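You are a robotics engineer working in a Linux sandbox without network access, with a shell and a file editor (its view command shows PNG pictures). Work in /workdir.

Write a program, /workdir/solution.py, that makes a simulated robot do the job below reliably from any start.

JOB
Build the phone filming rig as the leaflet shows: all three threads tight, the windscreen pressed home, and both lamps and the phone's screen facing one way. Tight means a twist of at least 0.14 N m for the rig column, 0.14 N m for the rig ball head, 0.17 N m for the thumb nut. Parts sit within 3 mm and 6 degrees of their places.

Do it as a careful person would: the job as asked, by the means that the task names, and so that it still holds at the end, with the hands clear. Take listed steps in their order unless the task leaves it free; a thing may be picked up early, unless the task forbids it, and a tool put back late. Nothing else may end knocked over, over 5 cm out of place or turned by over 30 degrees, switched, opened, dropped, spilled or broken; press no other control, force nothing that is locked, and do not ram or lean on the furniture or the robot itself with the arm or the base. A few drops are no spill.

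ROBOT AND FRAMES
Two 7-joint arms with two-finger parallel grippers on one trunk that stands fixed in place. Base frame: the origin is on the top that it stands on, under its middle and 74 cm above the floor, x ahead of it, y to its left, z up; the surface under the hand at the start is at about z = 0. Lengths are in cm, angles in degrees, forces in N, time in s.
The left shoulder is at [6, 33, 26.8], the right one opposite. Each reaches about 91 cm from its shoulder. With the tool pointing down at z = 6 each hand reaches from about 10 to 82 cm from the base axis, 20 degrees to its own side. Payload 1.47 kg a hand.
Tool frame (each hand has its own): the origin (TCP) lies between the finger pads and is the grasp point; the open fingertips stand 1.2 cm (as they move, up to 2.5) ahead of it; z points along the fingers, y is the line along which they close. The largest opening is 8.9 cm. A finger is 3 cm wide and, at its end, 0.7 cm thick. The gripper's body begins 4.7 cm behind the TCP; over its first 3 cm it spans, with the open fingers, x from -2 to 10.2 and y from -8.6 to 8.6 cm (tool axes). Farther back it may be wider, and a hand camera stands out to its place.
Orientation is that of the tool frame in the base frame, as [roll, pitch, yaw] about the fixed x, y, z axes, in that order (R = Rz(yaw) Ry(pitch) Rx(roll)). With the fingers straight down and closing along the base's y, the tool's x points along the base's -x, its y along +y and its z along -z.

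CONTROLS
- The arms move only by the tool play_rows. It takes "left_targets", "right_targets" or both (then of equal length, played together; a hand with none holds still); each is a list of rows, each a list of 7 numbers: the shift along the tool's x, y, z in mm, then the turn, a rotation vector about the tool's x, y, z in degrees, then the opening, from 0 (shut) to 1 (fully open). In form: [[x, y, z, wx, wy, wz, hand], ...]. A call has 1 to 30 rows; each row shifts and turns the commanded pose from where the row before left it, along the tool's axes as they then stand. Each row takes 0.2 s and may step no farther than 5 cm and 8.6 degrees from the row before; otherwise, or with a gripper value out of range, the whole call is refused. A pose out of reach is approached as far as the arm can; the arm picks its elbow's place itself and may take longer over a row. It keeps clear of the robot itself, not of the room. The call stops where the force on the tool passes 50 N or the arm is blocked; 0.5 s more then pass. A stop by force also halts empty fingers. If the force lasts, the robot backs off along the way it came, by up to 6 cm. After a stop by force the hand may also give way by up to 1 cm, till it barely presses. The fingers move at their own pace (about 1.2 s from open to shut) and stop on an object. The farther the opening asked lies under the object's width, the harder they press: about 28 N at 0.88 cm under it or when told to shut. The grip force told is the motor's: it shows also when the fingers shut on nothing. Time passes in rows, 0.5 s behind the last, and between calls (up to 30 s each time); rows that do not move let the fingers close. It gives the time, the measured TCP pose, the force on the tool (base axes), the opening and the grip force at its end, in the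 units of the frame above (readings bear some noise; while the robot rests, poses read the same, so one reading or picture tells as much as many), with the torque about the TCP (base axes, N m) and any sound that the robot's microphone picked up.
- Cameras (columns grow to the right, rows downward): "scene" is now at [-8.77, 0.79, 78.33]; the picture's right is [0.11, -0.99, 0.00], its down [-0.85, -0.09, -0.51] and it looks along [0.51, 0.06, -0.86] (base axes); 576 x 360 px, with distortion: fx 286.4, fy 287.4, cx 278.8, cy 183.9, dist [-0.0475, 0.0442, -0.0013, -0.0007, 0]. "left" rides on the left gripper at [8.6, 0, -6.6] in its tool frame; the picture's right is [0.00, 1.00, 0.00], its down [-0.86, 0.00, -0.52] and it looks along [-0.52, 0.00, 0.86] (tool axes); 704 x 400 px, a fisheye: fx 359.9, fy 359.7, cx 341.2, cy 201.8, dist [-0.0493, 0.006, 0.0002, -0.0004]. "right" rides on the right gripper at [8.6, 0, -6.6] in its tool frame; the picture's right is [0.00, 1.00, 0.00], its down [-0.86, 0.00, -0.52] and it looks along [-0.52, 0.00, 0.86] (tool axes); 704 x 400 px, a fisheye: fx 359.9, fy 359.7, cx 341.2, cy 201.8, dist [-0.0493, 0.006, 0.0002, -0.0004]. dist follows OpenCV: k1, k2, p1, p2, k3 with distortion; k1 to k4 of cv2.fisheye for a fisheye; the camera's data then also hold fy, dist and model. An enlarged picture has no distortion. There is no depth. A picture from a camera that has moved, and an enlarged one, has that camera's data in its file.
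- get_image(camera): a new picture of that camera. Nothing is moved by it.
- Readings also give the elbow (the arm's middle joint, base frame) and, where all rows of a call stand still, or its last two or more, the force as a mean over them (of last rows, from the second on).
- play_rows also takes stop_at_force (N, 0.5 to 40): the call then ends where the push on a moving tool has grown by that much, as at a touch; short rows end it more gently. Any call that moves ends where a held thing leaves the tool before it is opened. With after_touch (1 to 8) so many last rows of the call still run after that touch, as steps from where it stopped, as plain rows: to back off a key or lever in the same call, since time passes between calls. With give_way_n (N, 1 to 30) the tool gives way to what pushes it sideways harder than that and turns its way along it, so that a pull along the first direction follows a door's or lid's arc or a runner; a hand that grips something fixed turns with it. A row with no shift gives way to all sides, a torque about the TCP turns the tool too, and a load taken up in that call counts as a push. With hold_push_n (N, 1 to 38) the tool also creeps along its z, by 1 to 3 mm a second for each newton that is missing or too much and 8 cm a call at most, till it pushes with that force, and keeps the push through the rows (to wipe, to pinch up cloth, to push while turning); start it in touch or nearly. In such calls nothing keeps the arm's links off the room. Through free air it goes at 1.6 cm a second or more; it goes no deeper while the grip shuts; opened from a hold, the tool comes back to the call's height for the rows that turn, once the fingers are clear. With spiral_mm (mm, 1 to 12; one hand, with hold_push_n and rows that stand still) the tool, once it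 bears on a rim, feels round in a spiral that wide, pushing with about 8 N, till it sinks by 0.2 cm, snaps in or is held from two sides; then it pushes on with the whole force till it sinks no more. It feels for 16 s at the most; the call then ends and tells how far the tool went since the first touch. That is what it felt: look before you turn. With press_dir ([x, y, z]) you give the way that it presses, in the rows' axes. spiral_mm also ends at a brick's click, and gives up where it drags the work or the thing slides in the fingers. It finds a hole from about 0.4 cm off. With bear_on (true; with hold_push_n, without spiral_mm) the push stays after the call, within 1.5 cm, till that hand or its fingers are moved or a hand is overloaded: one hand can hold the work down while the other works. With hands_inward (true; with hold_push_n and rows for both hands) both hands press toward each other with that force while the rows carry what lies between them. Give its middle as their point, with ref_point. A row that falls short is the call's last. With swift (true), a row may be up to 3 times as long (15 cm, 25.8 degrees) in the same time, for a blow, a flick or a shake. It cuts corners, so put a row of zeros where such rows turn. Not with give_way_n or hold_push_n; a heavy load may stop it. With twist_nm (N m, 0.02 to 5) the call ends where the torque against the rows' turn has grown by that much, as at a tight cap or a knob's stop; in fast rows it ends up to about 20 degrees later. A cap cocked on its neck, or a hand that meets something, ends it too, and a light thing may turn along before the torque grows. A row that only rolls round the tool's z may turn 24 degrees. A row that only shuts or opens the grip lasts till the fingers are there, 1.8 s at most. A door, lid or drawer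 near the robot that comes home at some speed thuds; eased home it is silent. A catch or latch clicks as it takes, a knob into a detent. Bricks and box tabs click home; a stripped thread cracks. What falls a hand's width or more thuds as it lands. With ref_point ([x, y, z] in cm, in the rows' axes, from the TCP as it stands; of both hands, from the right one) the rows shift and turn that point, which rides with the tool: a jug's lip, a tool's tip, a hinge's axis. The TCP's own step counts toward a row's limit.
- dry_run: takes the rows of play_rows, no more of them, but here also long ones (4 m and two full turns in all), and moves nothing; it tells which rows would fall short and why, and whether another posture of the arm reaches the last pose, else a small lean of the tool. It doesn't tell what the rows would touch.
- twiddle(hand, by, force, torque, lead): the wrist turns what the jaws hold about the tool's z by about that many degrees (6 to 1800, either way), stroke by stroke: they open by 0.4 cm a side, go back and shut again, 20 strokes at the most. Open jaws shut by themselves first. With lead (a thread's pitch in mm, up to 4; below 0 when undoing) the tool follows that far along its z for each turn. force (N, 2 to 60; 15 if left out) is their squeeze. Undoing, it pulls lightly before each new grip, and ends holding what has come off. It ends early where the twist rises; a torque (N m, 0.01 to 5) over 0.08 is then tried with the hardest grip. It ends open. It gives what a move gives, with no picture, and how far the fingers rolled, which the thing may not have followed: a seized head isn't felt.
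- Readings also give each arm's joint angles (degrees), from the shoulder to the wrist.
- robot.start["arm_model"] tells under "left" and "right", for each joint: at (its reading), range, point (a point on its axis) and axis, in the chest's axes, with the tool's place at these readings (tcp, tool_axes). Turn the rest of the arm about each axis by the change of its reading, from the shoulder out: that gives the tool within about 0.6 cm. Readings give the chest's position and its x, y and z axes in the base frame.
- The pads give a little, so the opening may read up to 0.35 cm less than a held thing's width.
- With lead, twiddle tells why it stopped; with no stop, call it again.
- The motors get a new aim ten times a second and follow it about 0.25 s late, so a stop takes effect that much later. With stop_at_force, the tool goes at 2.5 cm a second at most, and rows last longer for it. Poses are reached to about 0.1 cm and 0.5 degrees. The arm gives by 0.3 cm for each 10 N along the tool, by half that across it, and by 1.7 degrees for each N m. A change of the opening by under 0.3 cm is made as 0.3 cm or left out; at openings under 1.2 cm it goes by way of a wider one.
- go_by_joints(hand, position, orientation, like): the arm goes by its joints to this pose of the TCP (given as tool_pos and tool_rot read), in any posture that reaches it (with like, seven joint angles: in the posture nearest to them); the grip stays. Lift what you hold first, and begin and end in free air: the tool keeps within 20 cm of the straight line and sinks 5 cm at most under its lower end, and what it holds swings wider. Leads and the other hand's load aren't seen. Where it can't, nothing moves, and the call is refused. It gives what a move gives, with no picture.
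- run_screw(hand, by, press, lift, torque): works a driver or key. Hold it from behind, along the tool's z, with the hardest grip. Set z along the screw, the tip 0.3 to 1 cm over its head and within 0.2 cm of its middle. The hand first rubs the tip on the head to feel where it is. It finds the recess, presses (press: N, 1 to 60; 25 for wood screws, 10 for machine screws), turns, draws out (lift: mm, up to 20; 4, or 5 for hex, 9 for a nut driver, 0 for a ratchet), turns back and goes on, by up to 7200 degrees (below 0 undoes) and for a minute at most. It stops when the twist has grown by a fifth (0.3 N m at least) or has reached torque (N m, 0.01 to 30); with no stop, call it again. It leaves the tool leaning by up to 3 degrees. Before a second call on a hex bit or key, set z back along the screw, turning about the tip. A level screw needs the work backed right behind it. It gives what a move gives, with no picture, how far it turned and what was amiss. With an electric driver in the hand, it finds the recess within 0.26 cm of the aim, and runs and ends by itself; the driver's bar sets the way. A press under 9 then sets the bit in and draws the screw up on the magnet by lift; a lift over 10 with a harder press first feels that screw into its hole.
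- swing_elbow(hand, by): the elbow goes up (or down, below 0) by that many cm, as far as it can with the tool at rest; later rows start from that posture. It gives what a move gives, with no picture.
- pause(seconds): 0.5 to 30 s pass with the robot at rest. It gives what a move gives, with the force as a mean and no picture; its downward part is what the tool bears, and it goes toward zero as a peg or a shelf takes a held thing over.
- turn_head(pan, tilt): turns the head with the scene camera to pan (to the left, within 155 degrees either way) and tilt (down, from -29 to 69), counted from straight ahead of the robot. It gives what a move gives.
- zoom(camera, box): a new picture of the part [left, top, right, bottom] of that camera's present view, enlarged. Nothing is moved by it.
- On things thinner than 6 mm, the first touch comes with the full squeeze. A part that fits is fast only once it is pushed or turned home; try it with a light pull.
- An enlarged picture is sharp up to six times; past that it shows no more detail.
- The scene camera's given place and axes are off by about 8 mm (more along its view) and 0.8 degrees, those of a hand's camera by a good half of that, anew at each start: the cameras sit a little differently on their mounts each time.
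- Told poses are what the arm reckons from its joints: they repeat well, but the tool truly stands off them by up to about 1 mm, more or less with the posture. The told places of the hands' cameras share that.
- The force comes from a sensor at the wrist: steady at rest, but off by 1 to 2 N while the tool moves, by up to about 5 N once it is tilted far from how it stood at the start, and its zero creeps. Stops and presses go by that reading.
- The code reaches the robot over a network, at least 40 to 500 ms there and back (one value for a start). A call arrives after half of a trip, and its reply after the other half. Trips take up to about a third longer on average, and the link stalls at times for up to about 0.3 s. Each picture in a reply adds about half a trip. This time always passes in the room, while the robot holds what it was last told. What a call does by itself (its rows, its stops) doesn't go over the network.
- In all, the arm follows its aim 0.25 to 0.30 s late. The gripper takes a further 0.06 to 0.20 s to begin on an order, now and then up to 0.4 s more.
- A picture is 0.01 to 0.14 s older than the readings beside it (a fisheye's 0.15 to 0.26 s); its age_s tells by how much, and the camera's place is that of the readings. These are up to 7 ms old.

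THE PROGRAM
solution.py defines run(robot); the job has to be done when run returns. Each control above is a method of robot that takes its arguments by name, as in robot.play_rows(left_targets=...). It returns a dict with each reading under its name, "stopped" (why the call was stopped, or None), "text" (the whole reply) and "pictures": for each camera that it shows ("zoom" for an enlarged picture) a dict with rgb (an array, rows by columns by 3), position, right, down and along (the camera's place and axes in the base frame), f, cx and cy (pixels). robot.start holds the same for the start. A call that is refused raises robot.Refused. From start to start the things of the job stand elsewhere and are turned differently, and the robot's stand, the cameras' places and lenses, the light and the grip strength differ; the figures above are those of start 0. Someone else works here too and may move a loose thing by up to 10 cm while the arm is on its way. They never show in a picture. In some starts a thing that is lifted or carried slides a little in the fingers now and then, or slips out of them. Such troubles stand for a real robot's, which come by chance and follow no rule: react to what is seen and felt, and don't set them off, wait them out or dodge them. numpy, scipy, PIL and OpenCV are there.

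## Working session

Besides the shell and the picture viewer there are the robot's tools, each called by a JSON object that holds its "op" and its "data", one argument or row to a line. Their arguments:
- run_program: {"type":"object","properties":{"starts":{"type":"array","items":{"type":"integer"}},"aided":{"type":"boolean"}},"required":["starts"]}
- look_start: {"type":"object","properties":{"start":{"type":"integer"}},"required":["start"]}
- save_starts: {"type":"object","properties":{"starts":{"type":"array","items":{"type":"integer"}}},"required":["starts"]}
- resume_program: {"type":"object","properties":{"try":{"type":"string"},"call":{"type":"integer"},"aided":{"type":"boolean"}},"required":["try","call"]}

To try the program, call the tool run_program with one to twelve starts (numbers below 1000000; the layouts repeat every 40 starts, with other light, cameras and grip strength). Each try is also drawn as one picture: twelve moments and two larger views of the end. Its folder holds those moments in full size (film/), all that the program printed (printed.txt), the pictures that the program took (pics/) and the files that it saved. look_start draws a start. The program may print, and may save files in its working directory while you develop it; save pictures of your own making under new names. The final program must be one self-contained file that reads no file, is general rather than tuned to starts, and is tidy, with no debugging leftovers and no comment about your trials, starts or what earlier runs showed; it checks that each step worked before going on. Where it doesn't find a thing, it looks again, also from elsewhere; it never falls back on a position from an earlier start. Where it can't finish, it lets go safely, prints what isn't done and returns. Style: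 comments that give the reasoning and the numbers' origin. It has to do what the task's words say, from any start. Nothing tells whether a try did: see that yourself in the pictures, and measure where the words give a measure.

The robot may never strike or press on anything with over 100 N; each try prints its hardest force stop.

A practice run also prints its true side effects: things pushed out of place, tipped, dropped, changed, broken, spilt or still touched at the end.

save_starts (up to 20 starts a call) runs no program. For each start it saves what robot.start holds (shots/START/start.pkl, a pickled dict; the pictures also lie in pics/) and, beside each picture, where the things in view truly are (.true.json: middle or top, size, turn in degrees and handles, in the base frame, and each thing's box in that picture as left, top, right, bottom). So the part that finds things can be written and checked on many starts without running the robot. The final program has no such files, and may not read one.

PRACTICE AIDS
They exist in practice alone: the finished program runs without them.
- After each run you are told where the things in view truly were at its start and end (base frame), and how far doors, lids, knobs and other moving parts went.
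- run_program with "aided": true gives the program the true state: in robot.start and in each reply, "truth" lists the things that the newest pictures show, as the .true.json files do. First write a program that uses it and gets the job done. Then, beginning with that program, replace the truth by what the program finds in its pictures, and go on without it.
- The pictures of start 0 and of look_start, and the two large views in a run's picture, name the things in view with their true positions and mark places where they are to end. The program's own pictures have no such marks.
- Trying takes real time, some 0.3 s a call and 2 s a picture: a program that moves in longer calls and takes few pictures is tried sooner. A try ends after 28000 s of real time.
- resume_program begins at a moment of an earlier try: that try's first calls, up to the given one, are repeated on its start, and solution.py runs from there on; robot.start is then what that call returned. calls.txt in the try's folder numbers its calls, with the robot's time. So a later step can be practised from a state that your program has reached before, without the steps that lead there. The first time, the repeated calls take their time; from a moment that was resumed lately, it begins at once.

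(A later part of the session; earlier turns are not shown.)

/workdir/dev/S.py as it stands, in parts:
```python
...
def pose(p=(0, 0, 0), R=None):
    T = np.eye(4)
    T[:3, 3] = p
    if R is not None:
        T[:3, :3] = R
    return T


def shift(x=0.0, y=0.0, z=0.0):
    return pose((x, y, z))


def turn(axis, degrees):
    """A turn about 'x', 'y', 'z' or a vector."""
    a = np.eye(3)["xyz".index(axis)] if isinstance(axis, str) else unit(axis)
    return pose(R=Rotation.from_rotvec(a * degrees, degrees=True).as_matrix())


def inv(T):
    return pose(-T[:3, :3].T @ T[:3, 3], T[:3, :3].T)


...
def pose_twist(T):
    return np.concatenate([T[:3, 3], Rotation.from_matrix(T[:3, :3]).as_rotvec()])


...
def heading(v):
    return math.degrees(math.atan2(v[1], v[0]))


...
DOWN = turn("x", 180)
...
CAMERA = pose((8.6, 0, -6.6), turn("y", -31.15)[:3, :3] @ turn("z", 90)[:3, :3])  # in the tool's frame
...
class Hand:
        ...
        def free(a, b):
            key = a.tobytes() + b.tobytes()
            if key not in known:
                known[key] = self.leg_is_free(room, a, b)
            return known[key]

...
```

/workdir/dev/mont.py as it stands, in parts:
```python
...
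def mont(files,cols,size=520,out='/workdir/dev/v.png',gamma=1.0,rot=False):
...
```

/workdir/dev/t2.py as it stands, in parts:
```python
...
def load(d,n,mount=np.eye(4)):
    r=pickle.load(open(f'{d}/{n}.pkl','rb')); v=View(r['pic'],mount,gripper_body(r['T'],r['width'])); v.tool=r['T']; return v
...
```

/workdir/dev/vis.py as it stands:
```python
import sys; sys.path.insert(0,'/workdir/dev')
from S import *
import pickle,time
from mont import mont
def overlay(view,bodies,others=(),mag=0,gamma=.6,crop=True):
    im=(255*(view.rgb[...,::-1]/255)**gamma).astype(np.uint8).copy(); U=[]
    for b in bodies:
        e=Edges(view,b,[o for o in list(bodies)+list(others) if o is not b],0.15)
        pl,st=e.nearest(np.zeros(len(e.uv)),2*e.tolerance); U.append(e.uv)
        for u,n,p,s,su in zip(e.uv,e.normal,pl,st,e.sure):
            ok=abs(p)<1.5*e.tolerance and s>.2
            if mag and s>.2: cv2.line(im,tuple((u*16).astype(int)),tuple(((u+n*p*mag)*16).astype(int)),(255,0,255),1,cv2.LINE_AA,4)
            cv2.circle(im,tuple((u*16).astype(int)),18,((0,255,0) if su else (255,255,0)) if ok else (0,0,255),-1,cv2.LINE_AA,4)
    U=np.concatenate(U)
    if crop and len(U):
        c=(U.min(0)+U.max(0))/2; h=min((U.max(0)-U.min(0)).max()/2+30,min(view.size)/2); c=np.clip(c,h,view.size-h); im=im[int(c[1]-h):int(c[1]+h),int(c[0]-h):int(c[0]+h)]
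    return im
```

```bash
cd /workdir
cat > dev/t3.py <<'E'
from t2 import *
import glob
for d,c in(('runs/010_start0',(37.5,5.5)),('runs/010_start42',(32.5,-4.5)),('runs/010_start47',(37.5,25.5))):
    for side,sy in(('left',33),('right',-33)):
        vs=[load(d,f[len(d)+1:-4]) for f in glob.glob(f'{d}/*_{side}*.pkl')]
        A=np.array([pose_twist(inv(v.tool)@v.told@inv(CAMERA)) for v in vs])*[1,1,1,57.3,57.3,57.3]
        c3=np.array([*c,0]); out=heading(c3-[6,sy,0]); B=[]
        for k,(dx,dy,z,a) in enumerate(((0,0,24,-120),(0,0,24,0),(0,0,24,120),(0,0,13,120),(0,0,13,0),(0,0,13,-120),(-6,6,17,0),(0,-6,17,0))):
            g=pose(c3+[0,0,z])@turn('z',out)@shift(dx,dy)@turn('z',a)@DOWN
            B.append(pose_twist(inv(g)@load(d,f'cal_{side}{k}').told@inv(CAMERA)))
        B=np.array(B)*[1,1,1,57.3,57.3,57.3]
        print(d,side,'vs reading',A.mean(0).round(2),A.std(0).round(2),'\n      vs goal',B.mean(0).round(2),B.std(0).round(2))
E
python3 dev/t3.py;  python3 - <<'E'
import sys; sys.path.insert(0,'dev')
from t2 import *
ims=[load('runs/010_start42',f'survey_{s}{k}').rgb[...,::-1].astype(np.uint8) for s in('left','right') for k in range(3)]
mont(ims,3,560)
E
```

```text
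runs/010_start0 left vs reading [ 0.02 -0.02  0.05 -0.02  0.05 -0.01] [0.05 0.04 0.02 0.05 0.09 0.03] 
      vs goal [ 0.04 -0.01  0.09  0.02  0.   -0.04] [0.03 0.07 0.01 0.13 0.18 0.09]
runs/010_start0 right vs reading [ 0.1  -0.01 -0.09 -0.02  0.01 -0.01] [0.08 0.06 0.03 0.07 0.05 0.05] 
      vs goal [ 0.07 -0.02 -0.15  0.02  0.   -0.02] [0.1  0.07 0.02 0.16 0.1  0.08]
runs/010_start42 left vs reading [ 0.06  0.03  0.03  0.    0.02 -0.03] [0.04 0.04 0.02 0.04 0.04 0.03] 
      vs goal [ 0.05  0.01  0.04 -0.05 -0.03 -0.06] [0.07 0.07 0.02 0.15 0.11 0.09]
runs/010_start42 right vs reading [ 0.01  0.01 -0.09 -0.01  0.01 -0.05] [0.06 0.05 0.02 0.03 0.02 0.03] 
      vs goal [ 0.03 -0.01 -0.07 -0.06 -0.05 -0.06] [0.05 0.03 0.02 0.05 0.14 0.12]
runs/010_start47 left vs reading [ 0.06 -0.02  0.04 -0.06  0.    0.05] [0.04 0.03 0.01 0.08 0.05 0.04] 
      vs goal [ 0.04 -0.01  0.03 -0.06  0.    0.05] [0.04 0.03 0.03 0.09 0.19 0.09]
runs/010_start47 right vs reading [ 0.06  0.03 -0.07 -0.03 -0.04  0.04] [0.05 0.06 0.02 0.06 0.09 0.03] 
      vs goal [ 0.02  0.02 -0.06 -0.02 -0.    0.1 ] [0.08 0.08 0.02 0.1  0.16 0.15]
```

View /workdir/dev/v.png

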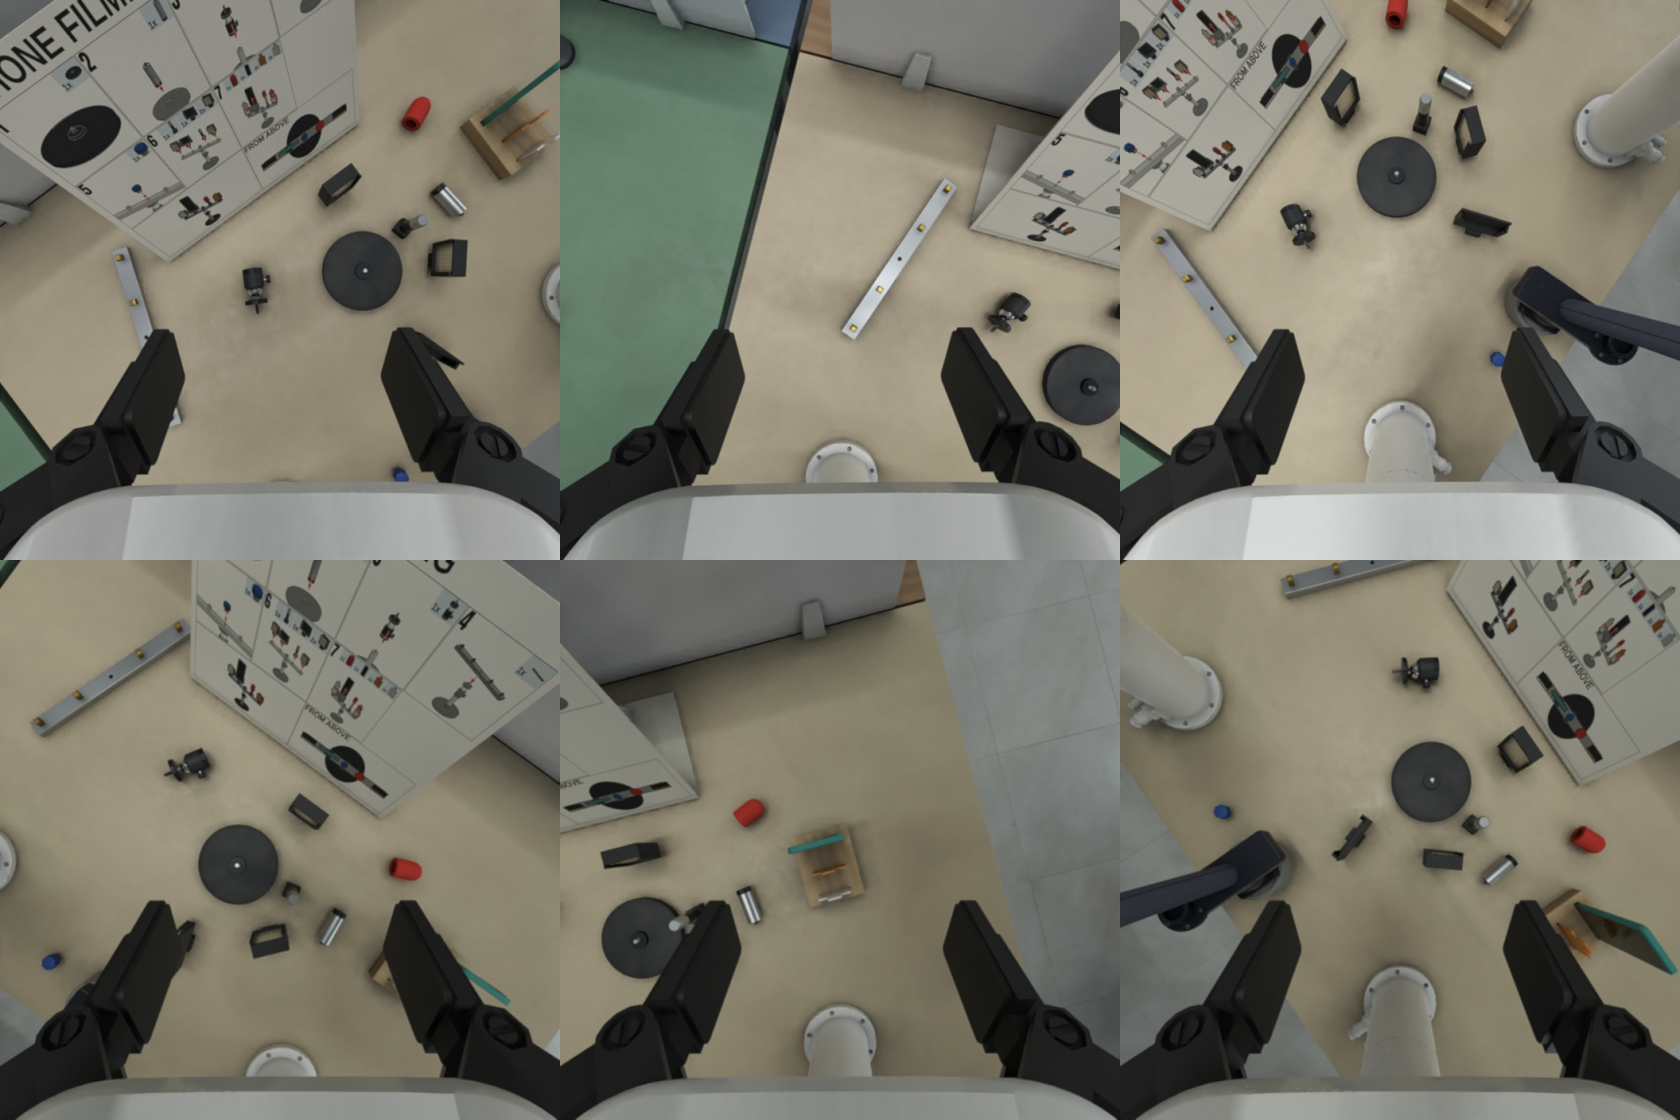

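```bash
cd /workdir && ls && ls src dev runs && wc -l src/*
```

```text
dev
pics
runs
shots
solution.py
src
start0
dev:
S.py
allT.pkl
build.sh
exp_data.py
exp_present.py
grid.py
grid2.py
kin0.py
layouts.py
leafchk.py
lib0.py
m0.png
m1.png
m2.png
m3.png
mont.py
short.py
t1.py
t2.py
t3.py
v.png
v1.png
v2.png
vis.py

runs:
002_start1
004_start0
005_start0
006_start0
007_start0
008_start0
009_start0
010_start0
010_start41
010_start42
010_start47

src:
00_head.py
10_shape.py
15_parts.py
20_fit.py
30_arm.py
40_calib.py
   88 src/00_head.py
   92 src/10_shape.py
   46 src/15_parts.py
  222 src/20_fit.py
  363 src/30_arm.py
    0 src/40_calib.py
  811 total
```

```bash
cd /workdir && cat src/00_head.py src/10_shape.py src/15_parts.py src/20_fit.py
```

```text
"""Builds the phone filming rig of the leaflet.

Every part has a small solid model.  The hand cameras are calibrated on the rig's base, the parts are
found by matching the models' outlines, and each part is measured again just before it is gripped,
in the fingers above its place, and once it has been let go.  Lengths are in cm, angles in degrees.
"""
import itertools
import math

import cv2
import numpy as np
from scipy.spatial import ConvexHull
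from scipy.spatial.transform import Rotation

UP = np.array([0.0, 0.0, 1.0])


# ---------------------------------------------------------------- poses, as 4 x 4 matrices

def pose(p=(0, 0, 0), R=None):
    T = np.eye(4)
    T[:3, 3] = p
    if R is not None:
        T[:3, :3] = R
    return T


def shift(x=0.0, y=0.0, z=0.0):
    return pose((x, y, z))


def turn(axis, degrees):
    """A turn about 'x', 'y', 'z' or a vector."""
    a = np.eye(3)["xyz".index(axis)] if isinstance(axis, str) else unit(axis)
    return pose(R=Rotation.from_rotvec(a * degrees, degrees=True).as_matrix())


def inv(T):
    return pose(-T[:3, :3].T @ T[:3, 3], T[:3, :3].T)


def apply(T, points):
    return np.asarray(points, float) @ T[:3, :3].T + T[:3, 3]


def unit(v):
    v = np.asarray(v, float)
    return v / np.maximum(np.linalg.norm(v, axis=-1, keepdims=True), 1e-12)


def twist_pose(v):
    """The pose for a shift and a rotation vector (radians)."""
    return pose(v[:3], Rotation.from_rotvec(v[3:]).as_matrix())


def pose_twist(T):
    return np.concatenate([T[:3, 3], Rotation.from_matrix(T[:3, :3]).as_rotvec()])


def apart(A, B):
    """Distance and angle between two poses."""
    v = pose_twist(inv(A) @ B)
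    return np.linalg.norm(v[:3]), math.degrees(np.linalg.norm(v[3:]))


def lean(T):
    """Angle between a pose's z axis and the vertical."""
    return math.degrees(math.acos(np.clip(T[2, 2], -1, 1)))


def heading(v):
    return math.degrees(math.atan2(v[1], v[0]))


def wrap(degrees, period=360.0):
    return (degrees + period / 2) % period - period / 2


def upright(T):
    """The pose turned the shortest way, about its origin, till its z axis is vertical."""
    axis = np.cross(T[:3, 2], UP)
    if np.linalg.norm(axis) < 1e-9:
        axis = T[:3, 0]
    return pose(T[:3, 3], turn(axis, lean(T))[:3, :3] @ T[:3, :3])


# Fingers down and closing along y, with the hand's camera on the +x side.
DOWN = turn("x", 180)


# ---------------------------------------------------------------- solid models

def box(x, y, z, bevel=0.0):
    """Corners of a box.  Each extent is (low, high) or a half width; edges may be bevelled."""
    lo, hi = np.array([e if np.ndim(e) else (-e, e) for e in (x, y, z)], float).T
    signs = np.array(list(itertools.product((-1, 1), repeat=3)))
    inner = (lo + hi) / 2 + signs * ((hi - lo) / 2 - bevel)
    if not bevel:
        return inner
    ways = unit([w for w in itertools.product((0, 1), repeat=3) if 0 < sum(w) < 3])
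    return np.concatenate([inner + signs * w * bevel for w in ways])


def lathe(*profile, sides=32):
    """Corners of a body of revolution about z, from (z, radius) pairs."""
    a = np.arange(sides) * 2 * np.pi / sides
    grow = 2 / (1 + np.cos(np.pi / sides))  # the polygon then has the circle's mean radius
    return np.concatenate([np.c_[r * grow * np.cos(a), r * grow * np.sin(a), np.full(sides, z)]
                           for z, r in profile])


class Shape:
    """A union of convex pieces, each given as (colour, corners)."""

    def __init__(self, *pieces):
        self.colours = [colour for colour, _ in pieces]
        self.corners = [np.asarray(c, float) for _, c in pieces]
        self.all_corners = np.concatenate(self.corners)
        self.planes, self.balls, self.triangles = [], [], []
        ends, faces, owner = [], [], []
        for k, c in enumerate(self.corners):
            hull = ConvexHull(c)
            self.planes.append(np.unique(hull.equations.round(5), axis=0))
            middle = (c.min(0) + c.max(0)) / 2
            self.balls.append((middle, np.linalg.norm(c - middle, axis=1).max()))
            self.triangles.append(c[hull.simplices])
            for v in range(3):
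                other = hull.neighbors[:, v]
                bent = (hull.equations[:, :3] * hull.equations[other, :3]).sum(1) < 0.99999
                keep = bent & (np.arange(len(other)) < other)
                ends.append(c[np.delete(hull.simplices, v, 1)[keep]])
                faces.append(np.stack([hull.equations[keep], hull.equations[other[keep]]], 1))
                owner.append(np.full(keep.sum(), k))
        self.ends, self.faces, self.owner = map(np.concatenate, (ends, faces, owner))
        self.sharp = (self.faces[:, 0, :3] * self.faces[:, 1, :3]).sum(1) < 0.5
        self.middle = (self.all_corners.min(0) + self.all_corners.max(0)) / 2
        self.radius = np.linalg.norm(self.all_corners - self.middle, axis=1).max()
        self._cloud = None

    def cloud(self):
        """Points on the surface, close enough together that no finger fits between them."""
        if self._cloud is None:
            gap = 0.5 if self.radius < 20 else 1.5
            points = []
            for a, b, c in np.concatenate(self.triangles):
                n = int(max(np.linalg.norm(b - a), np.linalg.norm(c - a)) / gap) + 1
                i, j = np.nonzero(np.add.outer(np.arange(n + 1), np.arange(n + 1)) <= n)
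                points.append(a + np.outer(i / n, b - a) + np.outer(j / n, c - a))
            points = np.concatenate([self.all_corners] + points)
            self._cloud = points[np.unique((points / gap).round(), axis=0, return_index=True)[1]]
        return self._cloud

    def contour(self, eye, gap, creases):
        """Points, directions and pieces of the edges that an eye would see on each piece alone."""
        front = self.faces[..., :3] @ eye + self.faces[..., 3] > 0
        rim = front[:, 0] != front[:, 1]
        use = rim | (front.all(1) & self.sharp & creases)
        a, b = self.ends[use, 0], self.ends[use, 1]
        seen = np.linalg.norm(np.cross(b - a, unit(a - eye)), axis=1)
        total = np.concatenate([[0], np.cumsum(seen)])
        at = np.arange(gap / 2, total[-1], gap)
        k = np.searchsorted(total, at) - 1
        points = a[k] + (b - a)[k] * ((at - total[k]) / seen[k])[:, None]
        return points, unit(b - a)[k], self.owner[use][k], rim[use][k]

    def cast(self, eye, rays):
        """How far each ray runs to the shape (inf for a miss), and which piece it meets."""
        depth, piece = np.full(len(rays), np.inf), np.full(len(rays), -1)
        for k, (planes, (middle, radius)) in enumerate(zip(self.planes, self.balls)):
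            to = middle - eye
            near = np.nonzero(to @ to - np.maximum(rays @ to, 0) ** 2 < radius ** 2)[0]
            if not len(near):
                continue
            slope = rays[near] @ planes[:, :3].T
            t = -(planes[:, :3] @ eye + planes[:, 3]) / np.where(abs(slope) < 1e-12, 1e-12, slope)
            enter = np.where(slope < 0, t, -np.inf).max(1)
            leave = np.where(slope < 0, np.inf, t).min(1)
            hit = (enter < leave) & (enter > 0) & (enter < depth[near] - 1e-4)
            depth[near[hit]], piece[near[hit]] = enter[hit], k
        return depth, piece


def moved(T, corners):
    return apply(T, corners)


FOOT = ("black", box(1.3, 1.3, (0, 1.7), 0.05))
PEGS = (-15.0, -6.6, 6.6, 15.0)
SHAPES = {
    "base": Shape(("black", lathe((0, 6.9), (0.1, 7.0), (1.25, 7.0), (1.4, 6.85), sides=96)),
                  ("black", lathe((1.4, 1.5), (2.0, 1.5))),
                  ("steel", lathe((2.0, 0.4), (2.6, 0.4), (2.7, 0.3), sides=16))),
    "column": Shape(("black", lathe((0, 1.2), (0.05, 1.25), (0.9, 1.25))),
                    ("steel", lathe((0.9, 1.2), (6.0, 1.2))),
                    ("steel", lathe((6.0, 0.4), (6.6, 0.4), (6.7, 0.3), sides=16))),
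    "ball head": Shape(("black", lathe((0, 1.65), (3.0, 1.65), (3.6, 1.2))),
                       ("steel", lathe((3.6, 1.15), (4.0, 1.1), (4.4, 0.9), (4.8, 0.45), sides=24)),
                       ("steel", lathe((4.8, 0.45), (5.5, 0.45), sides=16)),
                       ("black", lathe((5.5, 2.0), (6.2, 2.0))),
                       ("steel", lathe((6.2, 0.27), (7.8, 0.27), (7.9, 0.2), sides=12))),
    "bar": Shape(("steel", box(16.2, 1.4, (0, 1.2), 0.05)),
                 *[("brass", shift(x)[:3, 3] + np.concatenate([box(0.5, 0.5, (1.2, 2.2)), box(0.35, 0.35, (1.2, 2.4))]))
                   for x in PEGS]),
    "nut": Shape(("brass", lathe((0, 0.68), (0.06, 0.75), (0.75, 0.75))),
                 ("blue", lathe((0.75, 0.7), (0.9, 1.16), (1.95, 1.16), (2.1, 0.85)))),
    "lamp": Shape(FOOT, ("black", box(2.9, (-0.95, 1.25), (1.7, 6.7), 0.12)),
                  ("black", box((2.6, 2.9), (-1.6, -0.95), (2.0, 6.7), 0.04)),
                  ("black", box((-2.9, -2.6), (-1.6, -0.95), (2.0, 6.7), 0.04)),
                  ("black", box((2.1, 2.6), (-1.6, -1.42), (2.0, 6.5))),
                  ("black", box((-2.6, -2.1), (-1.6, -1.42), (2.0, 6.5))),
                  ("black", box(2.9, (-1.6, -0.95), (1.7, 2.0), 0.04))),
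    "cradle": Shape(FOOT, ("black", box(4.05, (-0.7, 0.9), (1.7, 2.2), 0.08)),
                    ("black", box(4.05, (0.5, 0.9), (2.2, 7.0), 0.1)),
                    ("black", box((3.65, 4.05), (-0.7, 0.5), (2.2, 6.2), 0.04)),
                    ("black", box((-4.05, -3.65), (-0.7, 0.5), (2.2, 6.2), 0.04)),
                    ("black", box((3.1, 3.65), (-0.7, -0.5), (2.2, 6.0))),
                    ("black", box((-3.65, -3.1), (-0.7, -0.5), (2.2, 6.0)))),
    "microphone": Shape(FOOT, ("black", lathe((1.7, 0.95), (5.2, 0.95))),
                        ("steel", lathe((5.2, 0.93), (7.35, 0.93), (7.6, 0.75)))),
    "windscreen": Shape(("red", lathe((0, 1.7), (3.2, 1.7), (3.9, 1.5), (4.45, 1.0), (4.7, 0.3)))),
    "phone": Shape(("teal", np.concatenate([apply(shift(x, 0, z) @ turn("x", 90), lathe((-0.42, 0.7), (-0.3, 0.8), (0.3, 0.8), (0.42, 0.7), sides=16))
                                            for x in (-2.8, 2.8) for z in (0.8, 14.0)]))),
}
for _colour in ("white", "orange"):
    SHAPES[_colour + " filter"] = Shape((_colour, np.concatenate([box(2.55, 0.15, (0.12, 4.7)), box(2.43, 0.07, (0, 4.7))])),
                                        (_colour, box(1.1, 0.15, (4.7, 6.4))))


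# ---------------------------------------------------------------- measuring a pose in a picture

class Body:
    """A shape at a pose."""

    def __init__(self, shape, T):
        self.shape, self.T = shape, T

    def middle(self):
        return apply(self.T, self.shape.middle)

    def cloud(self):
        return apply(self.T, self.shape.cloud())


class View:
    """An enlarged picture, which has no distortion.  `mount` corrects the camera's told pose."""

    def __init__(self, picture, mount, gripper=None):
        axes = np.column_stack([picture[k] for k in ("right", "down", "along")])
        self.told = pose(picture["position"], Rotation.from_matrix(axes).as_matrix())
        self.T = self.told @ mount
        self.f, self.centre = picture["f"], np.array([picture["cx"], picture["cy"]])
        self.rgb = picture["rgb"].astype(np.float32)
        self.smooth = cv2.GaussianBlur(self.rgb, (0, 0), 0.8)
        self.size = np.array(self.rgb.shape[1::-1])
        self.gripper = gripper

    @property
    def eye(self):
        return self.T[:3, 3]

    def project(self, points):
        c = (points - self.eye) @ self.T[:3, :3]
        return c[..., :2] / np.maximum(c[..., 2:], 1e-3) * self.f + self.centre

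    def rays(self, uv):
        c = (uv - self.centre) / self.f
        return unit(np.concatenate([c, np.ones(c.shape[:-1] + (1,))], -1)) @ self.T[:3, :3].T

    def at_height(self, uv, z):
        rays = self.rays(np.asarray(uv, float))
        return self.eye + rays * (z - self.eye[2]) / np.minimum(rays[..., 2:], -1e-3)

    def inside(self, uv, margin=0):
        return ((uv >= margin) & (uv < self.size - 1 - margin)).all(-1)

    def scale(self, point):
        """Pixels to the cm at a point."""
        return self.f / max((point - self.eye) @ self.T[:3, 2], 1.0)

    def cast(self, uv, bodies):
        """For each pixel: the distance to the nearest body, its index (-1 for none) and its piece."""
        rays = self.rays(uv)
        depth, which, piece = np.full(len(uv), np.inf), np.full(len(uv), -1), np.full(len(uv), -1)
        for i, body in enumerate(bodies):
            to = body.middle() - self.eye
            if not (to @ to - np.maximum(rays @ to, 0) ** 2 < body.shape.radius ** 2).any():
                continue
            d, k = body.shape.cast(apply(inv(body.T), self.eye), rays @ body.T[:3, :3])
            nearer = d < depth - 1e-4
            depth[nearer], which[nearer], piece[nearer] = d[nearer], i, k[nearer]
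        return depth, which, piece


class Edges:
    """A body's visible edges in a view, and how strongly the picture shows an edge across each."""

    STEP = 0.5  # pixels between two samples across an edge

    def __init__(self, view, body, others, reach):
        self.view, shape = view, body.shape
        scale = view.scale(body.middle())
        gap = max(5.0 / scale, 0.08)
        points, along, owner, rim = shape.contour(apply(inv(body.T), view.eye), gap, True)
        world = apply(body.T, points)
        uv = view.project(world)
        keep = view.inside(uv, 4)
        points, along, owner, rim, world, uv = (a[keep] for a in (points, along, owner, rim, world, uv))
        tangent = unit(view.project(apply(body.T, points + 0.01 * along)) - uv)
        normal = tangent[:, ::-1] * [1, -1]

        # A ray on either side of an edge tells whether it is hidden, and what it stands out against.
        scene = [body] + list(others) + ([view.gripper] if view.gripper else [])
        depth, which, piece = (a.reshape(2, -1) for a in
                               view.cast(np.concatenate([uv - normal, uv + normal]), scene))
        own = (which == 0) & (piece == owner)
        outer, n = np.where(own[1] & ~own[0], 0, 1), np.arange(len(uv))
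        normal = normal * (2 * outer - 1)[:, None]
        behind = depth[outer, n] - np.linalg.norm(world - view.eye, axis=1)
        colour = np.array([shape.colours[k] for k in owner], dtype=object)
        against = np.array([scene[i].shape.colours[k] if i >= 0 else "table"
                            for i, k in zip(which[outer, n], piece[outer, n])], dtype=object)
        alike = colour == against
        keep = (np.where(rim, own[0] != own[1], own.all(0)) & (behind > -0.15) & (against != "gripper")
                & ~(rim & alike & (behind < 0.3)))
        self.points, self.uv, self.normal = points[keep], uv[keep], normal[keep]
        self.colour, self.owner = colour[keep], owner[keep]
        # Edges between faces of one colour show only by their shading, if at all.
        self.sure = ~alike[keep]
        self.weight = np.where(self.sure, 1.0, 0.3)

        half = int(max(reach * scale, 3) / self.STEP) + 4
        self.offsets = np.arange(-half, half + 1) * self.STEP
        self.tolerance = max(1.2, 0.03 * scale)  # pixels; the models are good to 0.3 mm
        self.strength = np.zeros((len(self.uv), len(self.offsets)), np.float32)
        if len(self.uv):
            self._read(tangent[keep], against[keep])

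    def _read(self, tangent, against):
        across = self.uv[:, None] + self.offsets[:, None] * self.normal[:, None]
        profile = sum(cv2.remap(self.view.smooth, (across + s * tangent[:, None]).astype(np.float32), None,
                                cv2.INTER_LINEAR, borderMode=cv2.BORDER_REPLICATE) for s in (-2, 0, 2)) / 3
        step = np.zeros_like(profile)
        step[:, 2:-2] = profile[:, 4:] - profile[:, :-4]
        self.slope = np.linalg.norm(step, axis=2)
        level = profile.mean(2)
        contrast = self.slope / (level + 25)  # relative, so that it holds in any light
        # Black plastic is darker than whatever else there is.
        dark = (self.colour == "black").astype(float) - (against == "black")
        contrast *= np.where(dark[:, None] * step.sum(2) < 0, 0.25, 1.0)
        peak = np.zeros(contrast.shape, bool)
        peak[:, 1:-1] = (self.slope[:, 1:-1] >= self.slope[:, :-2]) & (self.slope[:, 1:-1] > self.slope[:, 2:])
        # Grain and soft shadows stay under a contrast of 0.05; from 0.25 on an edge is plain.
        self.strength = (peak * np.clip((contrast - 0.05) / 0.2, 0, 1) ** 0.5).astype(np.float32)

    def misfit(self, T):
        """How far the edges move across themselves when the body takes this pose."""
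        return ((self.view.project(apply(T, self.points)) - self.uv) * self.normal).sum(1)

    def nearest(self, at, width):
        """Place and strength of the picture's edge that best explains each offset."""
        gain = self.strength * np.exp(-0.5 * ((self.offsets - at[:, None]) / width) ** 2)
        k = gain.argmax(1).clip(1, len(self.offsets) - 2)
        n = np.arange(len(k))
        if not len(k):
            return at, at
        a, b, c = (self.slope[n, k + d] for d in (-1, 0, 1))
        top = np.clip(0.5 * (a - c) / np.minimum(a - 2 * b + c, -1e-6), -1, 1)
        return self.offsets[k] + top * self.STEP, self.strength[n, k]


def jacobian(function, n):
    return np.stack([(function(1e-4 * e) - function(-1e-4 * e)) / 2e-4 for e in np.eye(n)], 1)


class Fit:
    """The pose of a body that puts its edges on those in some views.

    It may leave its present pose by about `sigma`: three shifts (cm) and three turns (degrees) in
    the axes of `frame`.  `quality` is the share of the outline that the pictures then confirm.
    """

    def __init__(self, views, body, others, frame, sigma):
        self.start, self.frame = body.T, frame
        self.sigma = np.concatenate([sigma[:3], np.radians(sigma[3:])])
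        moved, x = Body(body.shape, body.T), np.zeros(6)
        size = np.linalg.norm(body.middle() - frame[:3, 3]) + body.shape.radius
        reach = min(2.2 * math.hypot(self.sigma[:3].max(), self.sigma[3:].max() * size), 2.0)
        for stage, r in enumerate((reach, max(reach / 4, 0.12), 0.08)):
            self.edges = [Edges(v, moved, others, r) for v in views]
            self.count = sum(e.sure.sum() for e in self.edges)
            if self.count < 12:
                self.T, self.quality, self.spread = body.T, 0.0, self.sigma
                return
            base = x
            J = np.concatenate([jacobian(lambda d: e.misfit(self._pose(base + d)), 6) for e in self.edges])
            if stage < 2:
                x = base + self._search(J, base, 1.0 if stage == 0 else 0.3)
            x = self._polish(J, base, x)
            moved.T = self._pose(x)
        self.T, self.moved = moved.T, x * self.sigma

    def _pose(self, x):
        return self.frame @ twist_pose(x * self.sigma) @ inv(self.frame) @ self.start

    def _split(self, values):
        return zip(self.edges, np.split(values, np.cumsum([len(e.uv) for e in self.edges])[:-1], axis=-1))

    def _search(self, J, base, spread):
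        """Cross-entropy search, first on blurred edges, so that a wrong edge nearby is no trap."""
        rng = np.random.default_rng(0)
        mean, cov = np.zeros(6), np.eye(6) * spread ** 2
        for _ in range(6):
            tries = rng.multivariate_normal(mean, cov, 500)
            tries[0], tries[1] = mean, 0
            score = -0.003 * ((base + tries) ** 2).sum(1) * self.count
            for e, at in self._split(tries @ J.T):
                if not len(e.uv):
                    continue
                width = max(0.3 * at.std(0).mean(), e.tolerance) / e.STEP
                blurred = e.strength.copy()
                for d in range(1, min(int(2 * width) + 1, blurred.shape[1])):
                    fade = math.exp(-0.5 * (d / width) ** 2)
                    np.maximum(blurred[:, d:], fade * e.strength[:, :-d], out=blurred[:, d:])
                    np.maximum(blurred[:, :-d], fade * e.strength[:, d:], out=blurred[:, :-d])
                blurred[:, [0, -1]] = 0
                k = ((at - e.offsets[0]) / e.STEP).round().astype(int).clip(0, blurred.shape[1] - 1)
                score += blurred[np.arange(len(e.uv)), k] @ e.weight
            best = tries[np.argsort(-score)[:30]]
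            mean, cov = best.mean(0), 1.3 * np.cov(best.T) + 1e-8 * np.eye(6)
        return best[0]

    def _polish(self, J, base, x):
        """Gauss-Newton steps toward the nearest edges."""
        for width in (3, 2, 1.5, 1, 1):
            miss, weight, good = [], [], []
            for e, at in self._split(J @ (x - base)):
                place, strength = e.nearest(at, width * e.tolerance)
                r = (place - at) / e.tolerance
                miss.append(place - at)
                # Neighbouring samples share their errors: each counts as if 1.5 tolerances off.
                weight.append(e.weight * strength / (1 + (r / width) ** 2) ** 2 / (1.5 * e.tolerance) ** 2)
                good.append((np.minimum(2 * strength, 1) * (abs(r) < 1.5))[e.sure])
            miss, weight = np.concatenate(miss), np.concatenate(weight)
            H = J.T @ (J * weight[:, None]) + np.eye(6)
            x = x + np.linalg.solve(H, J.T @ (weight * miss) - x)
        self.quality = float(np.concatenate(good).mean())
        self.spread = np.sqrt(np.diag(np.linalg.inv(H))) * self.sigma
        return x
```

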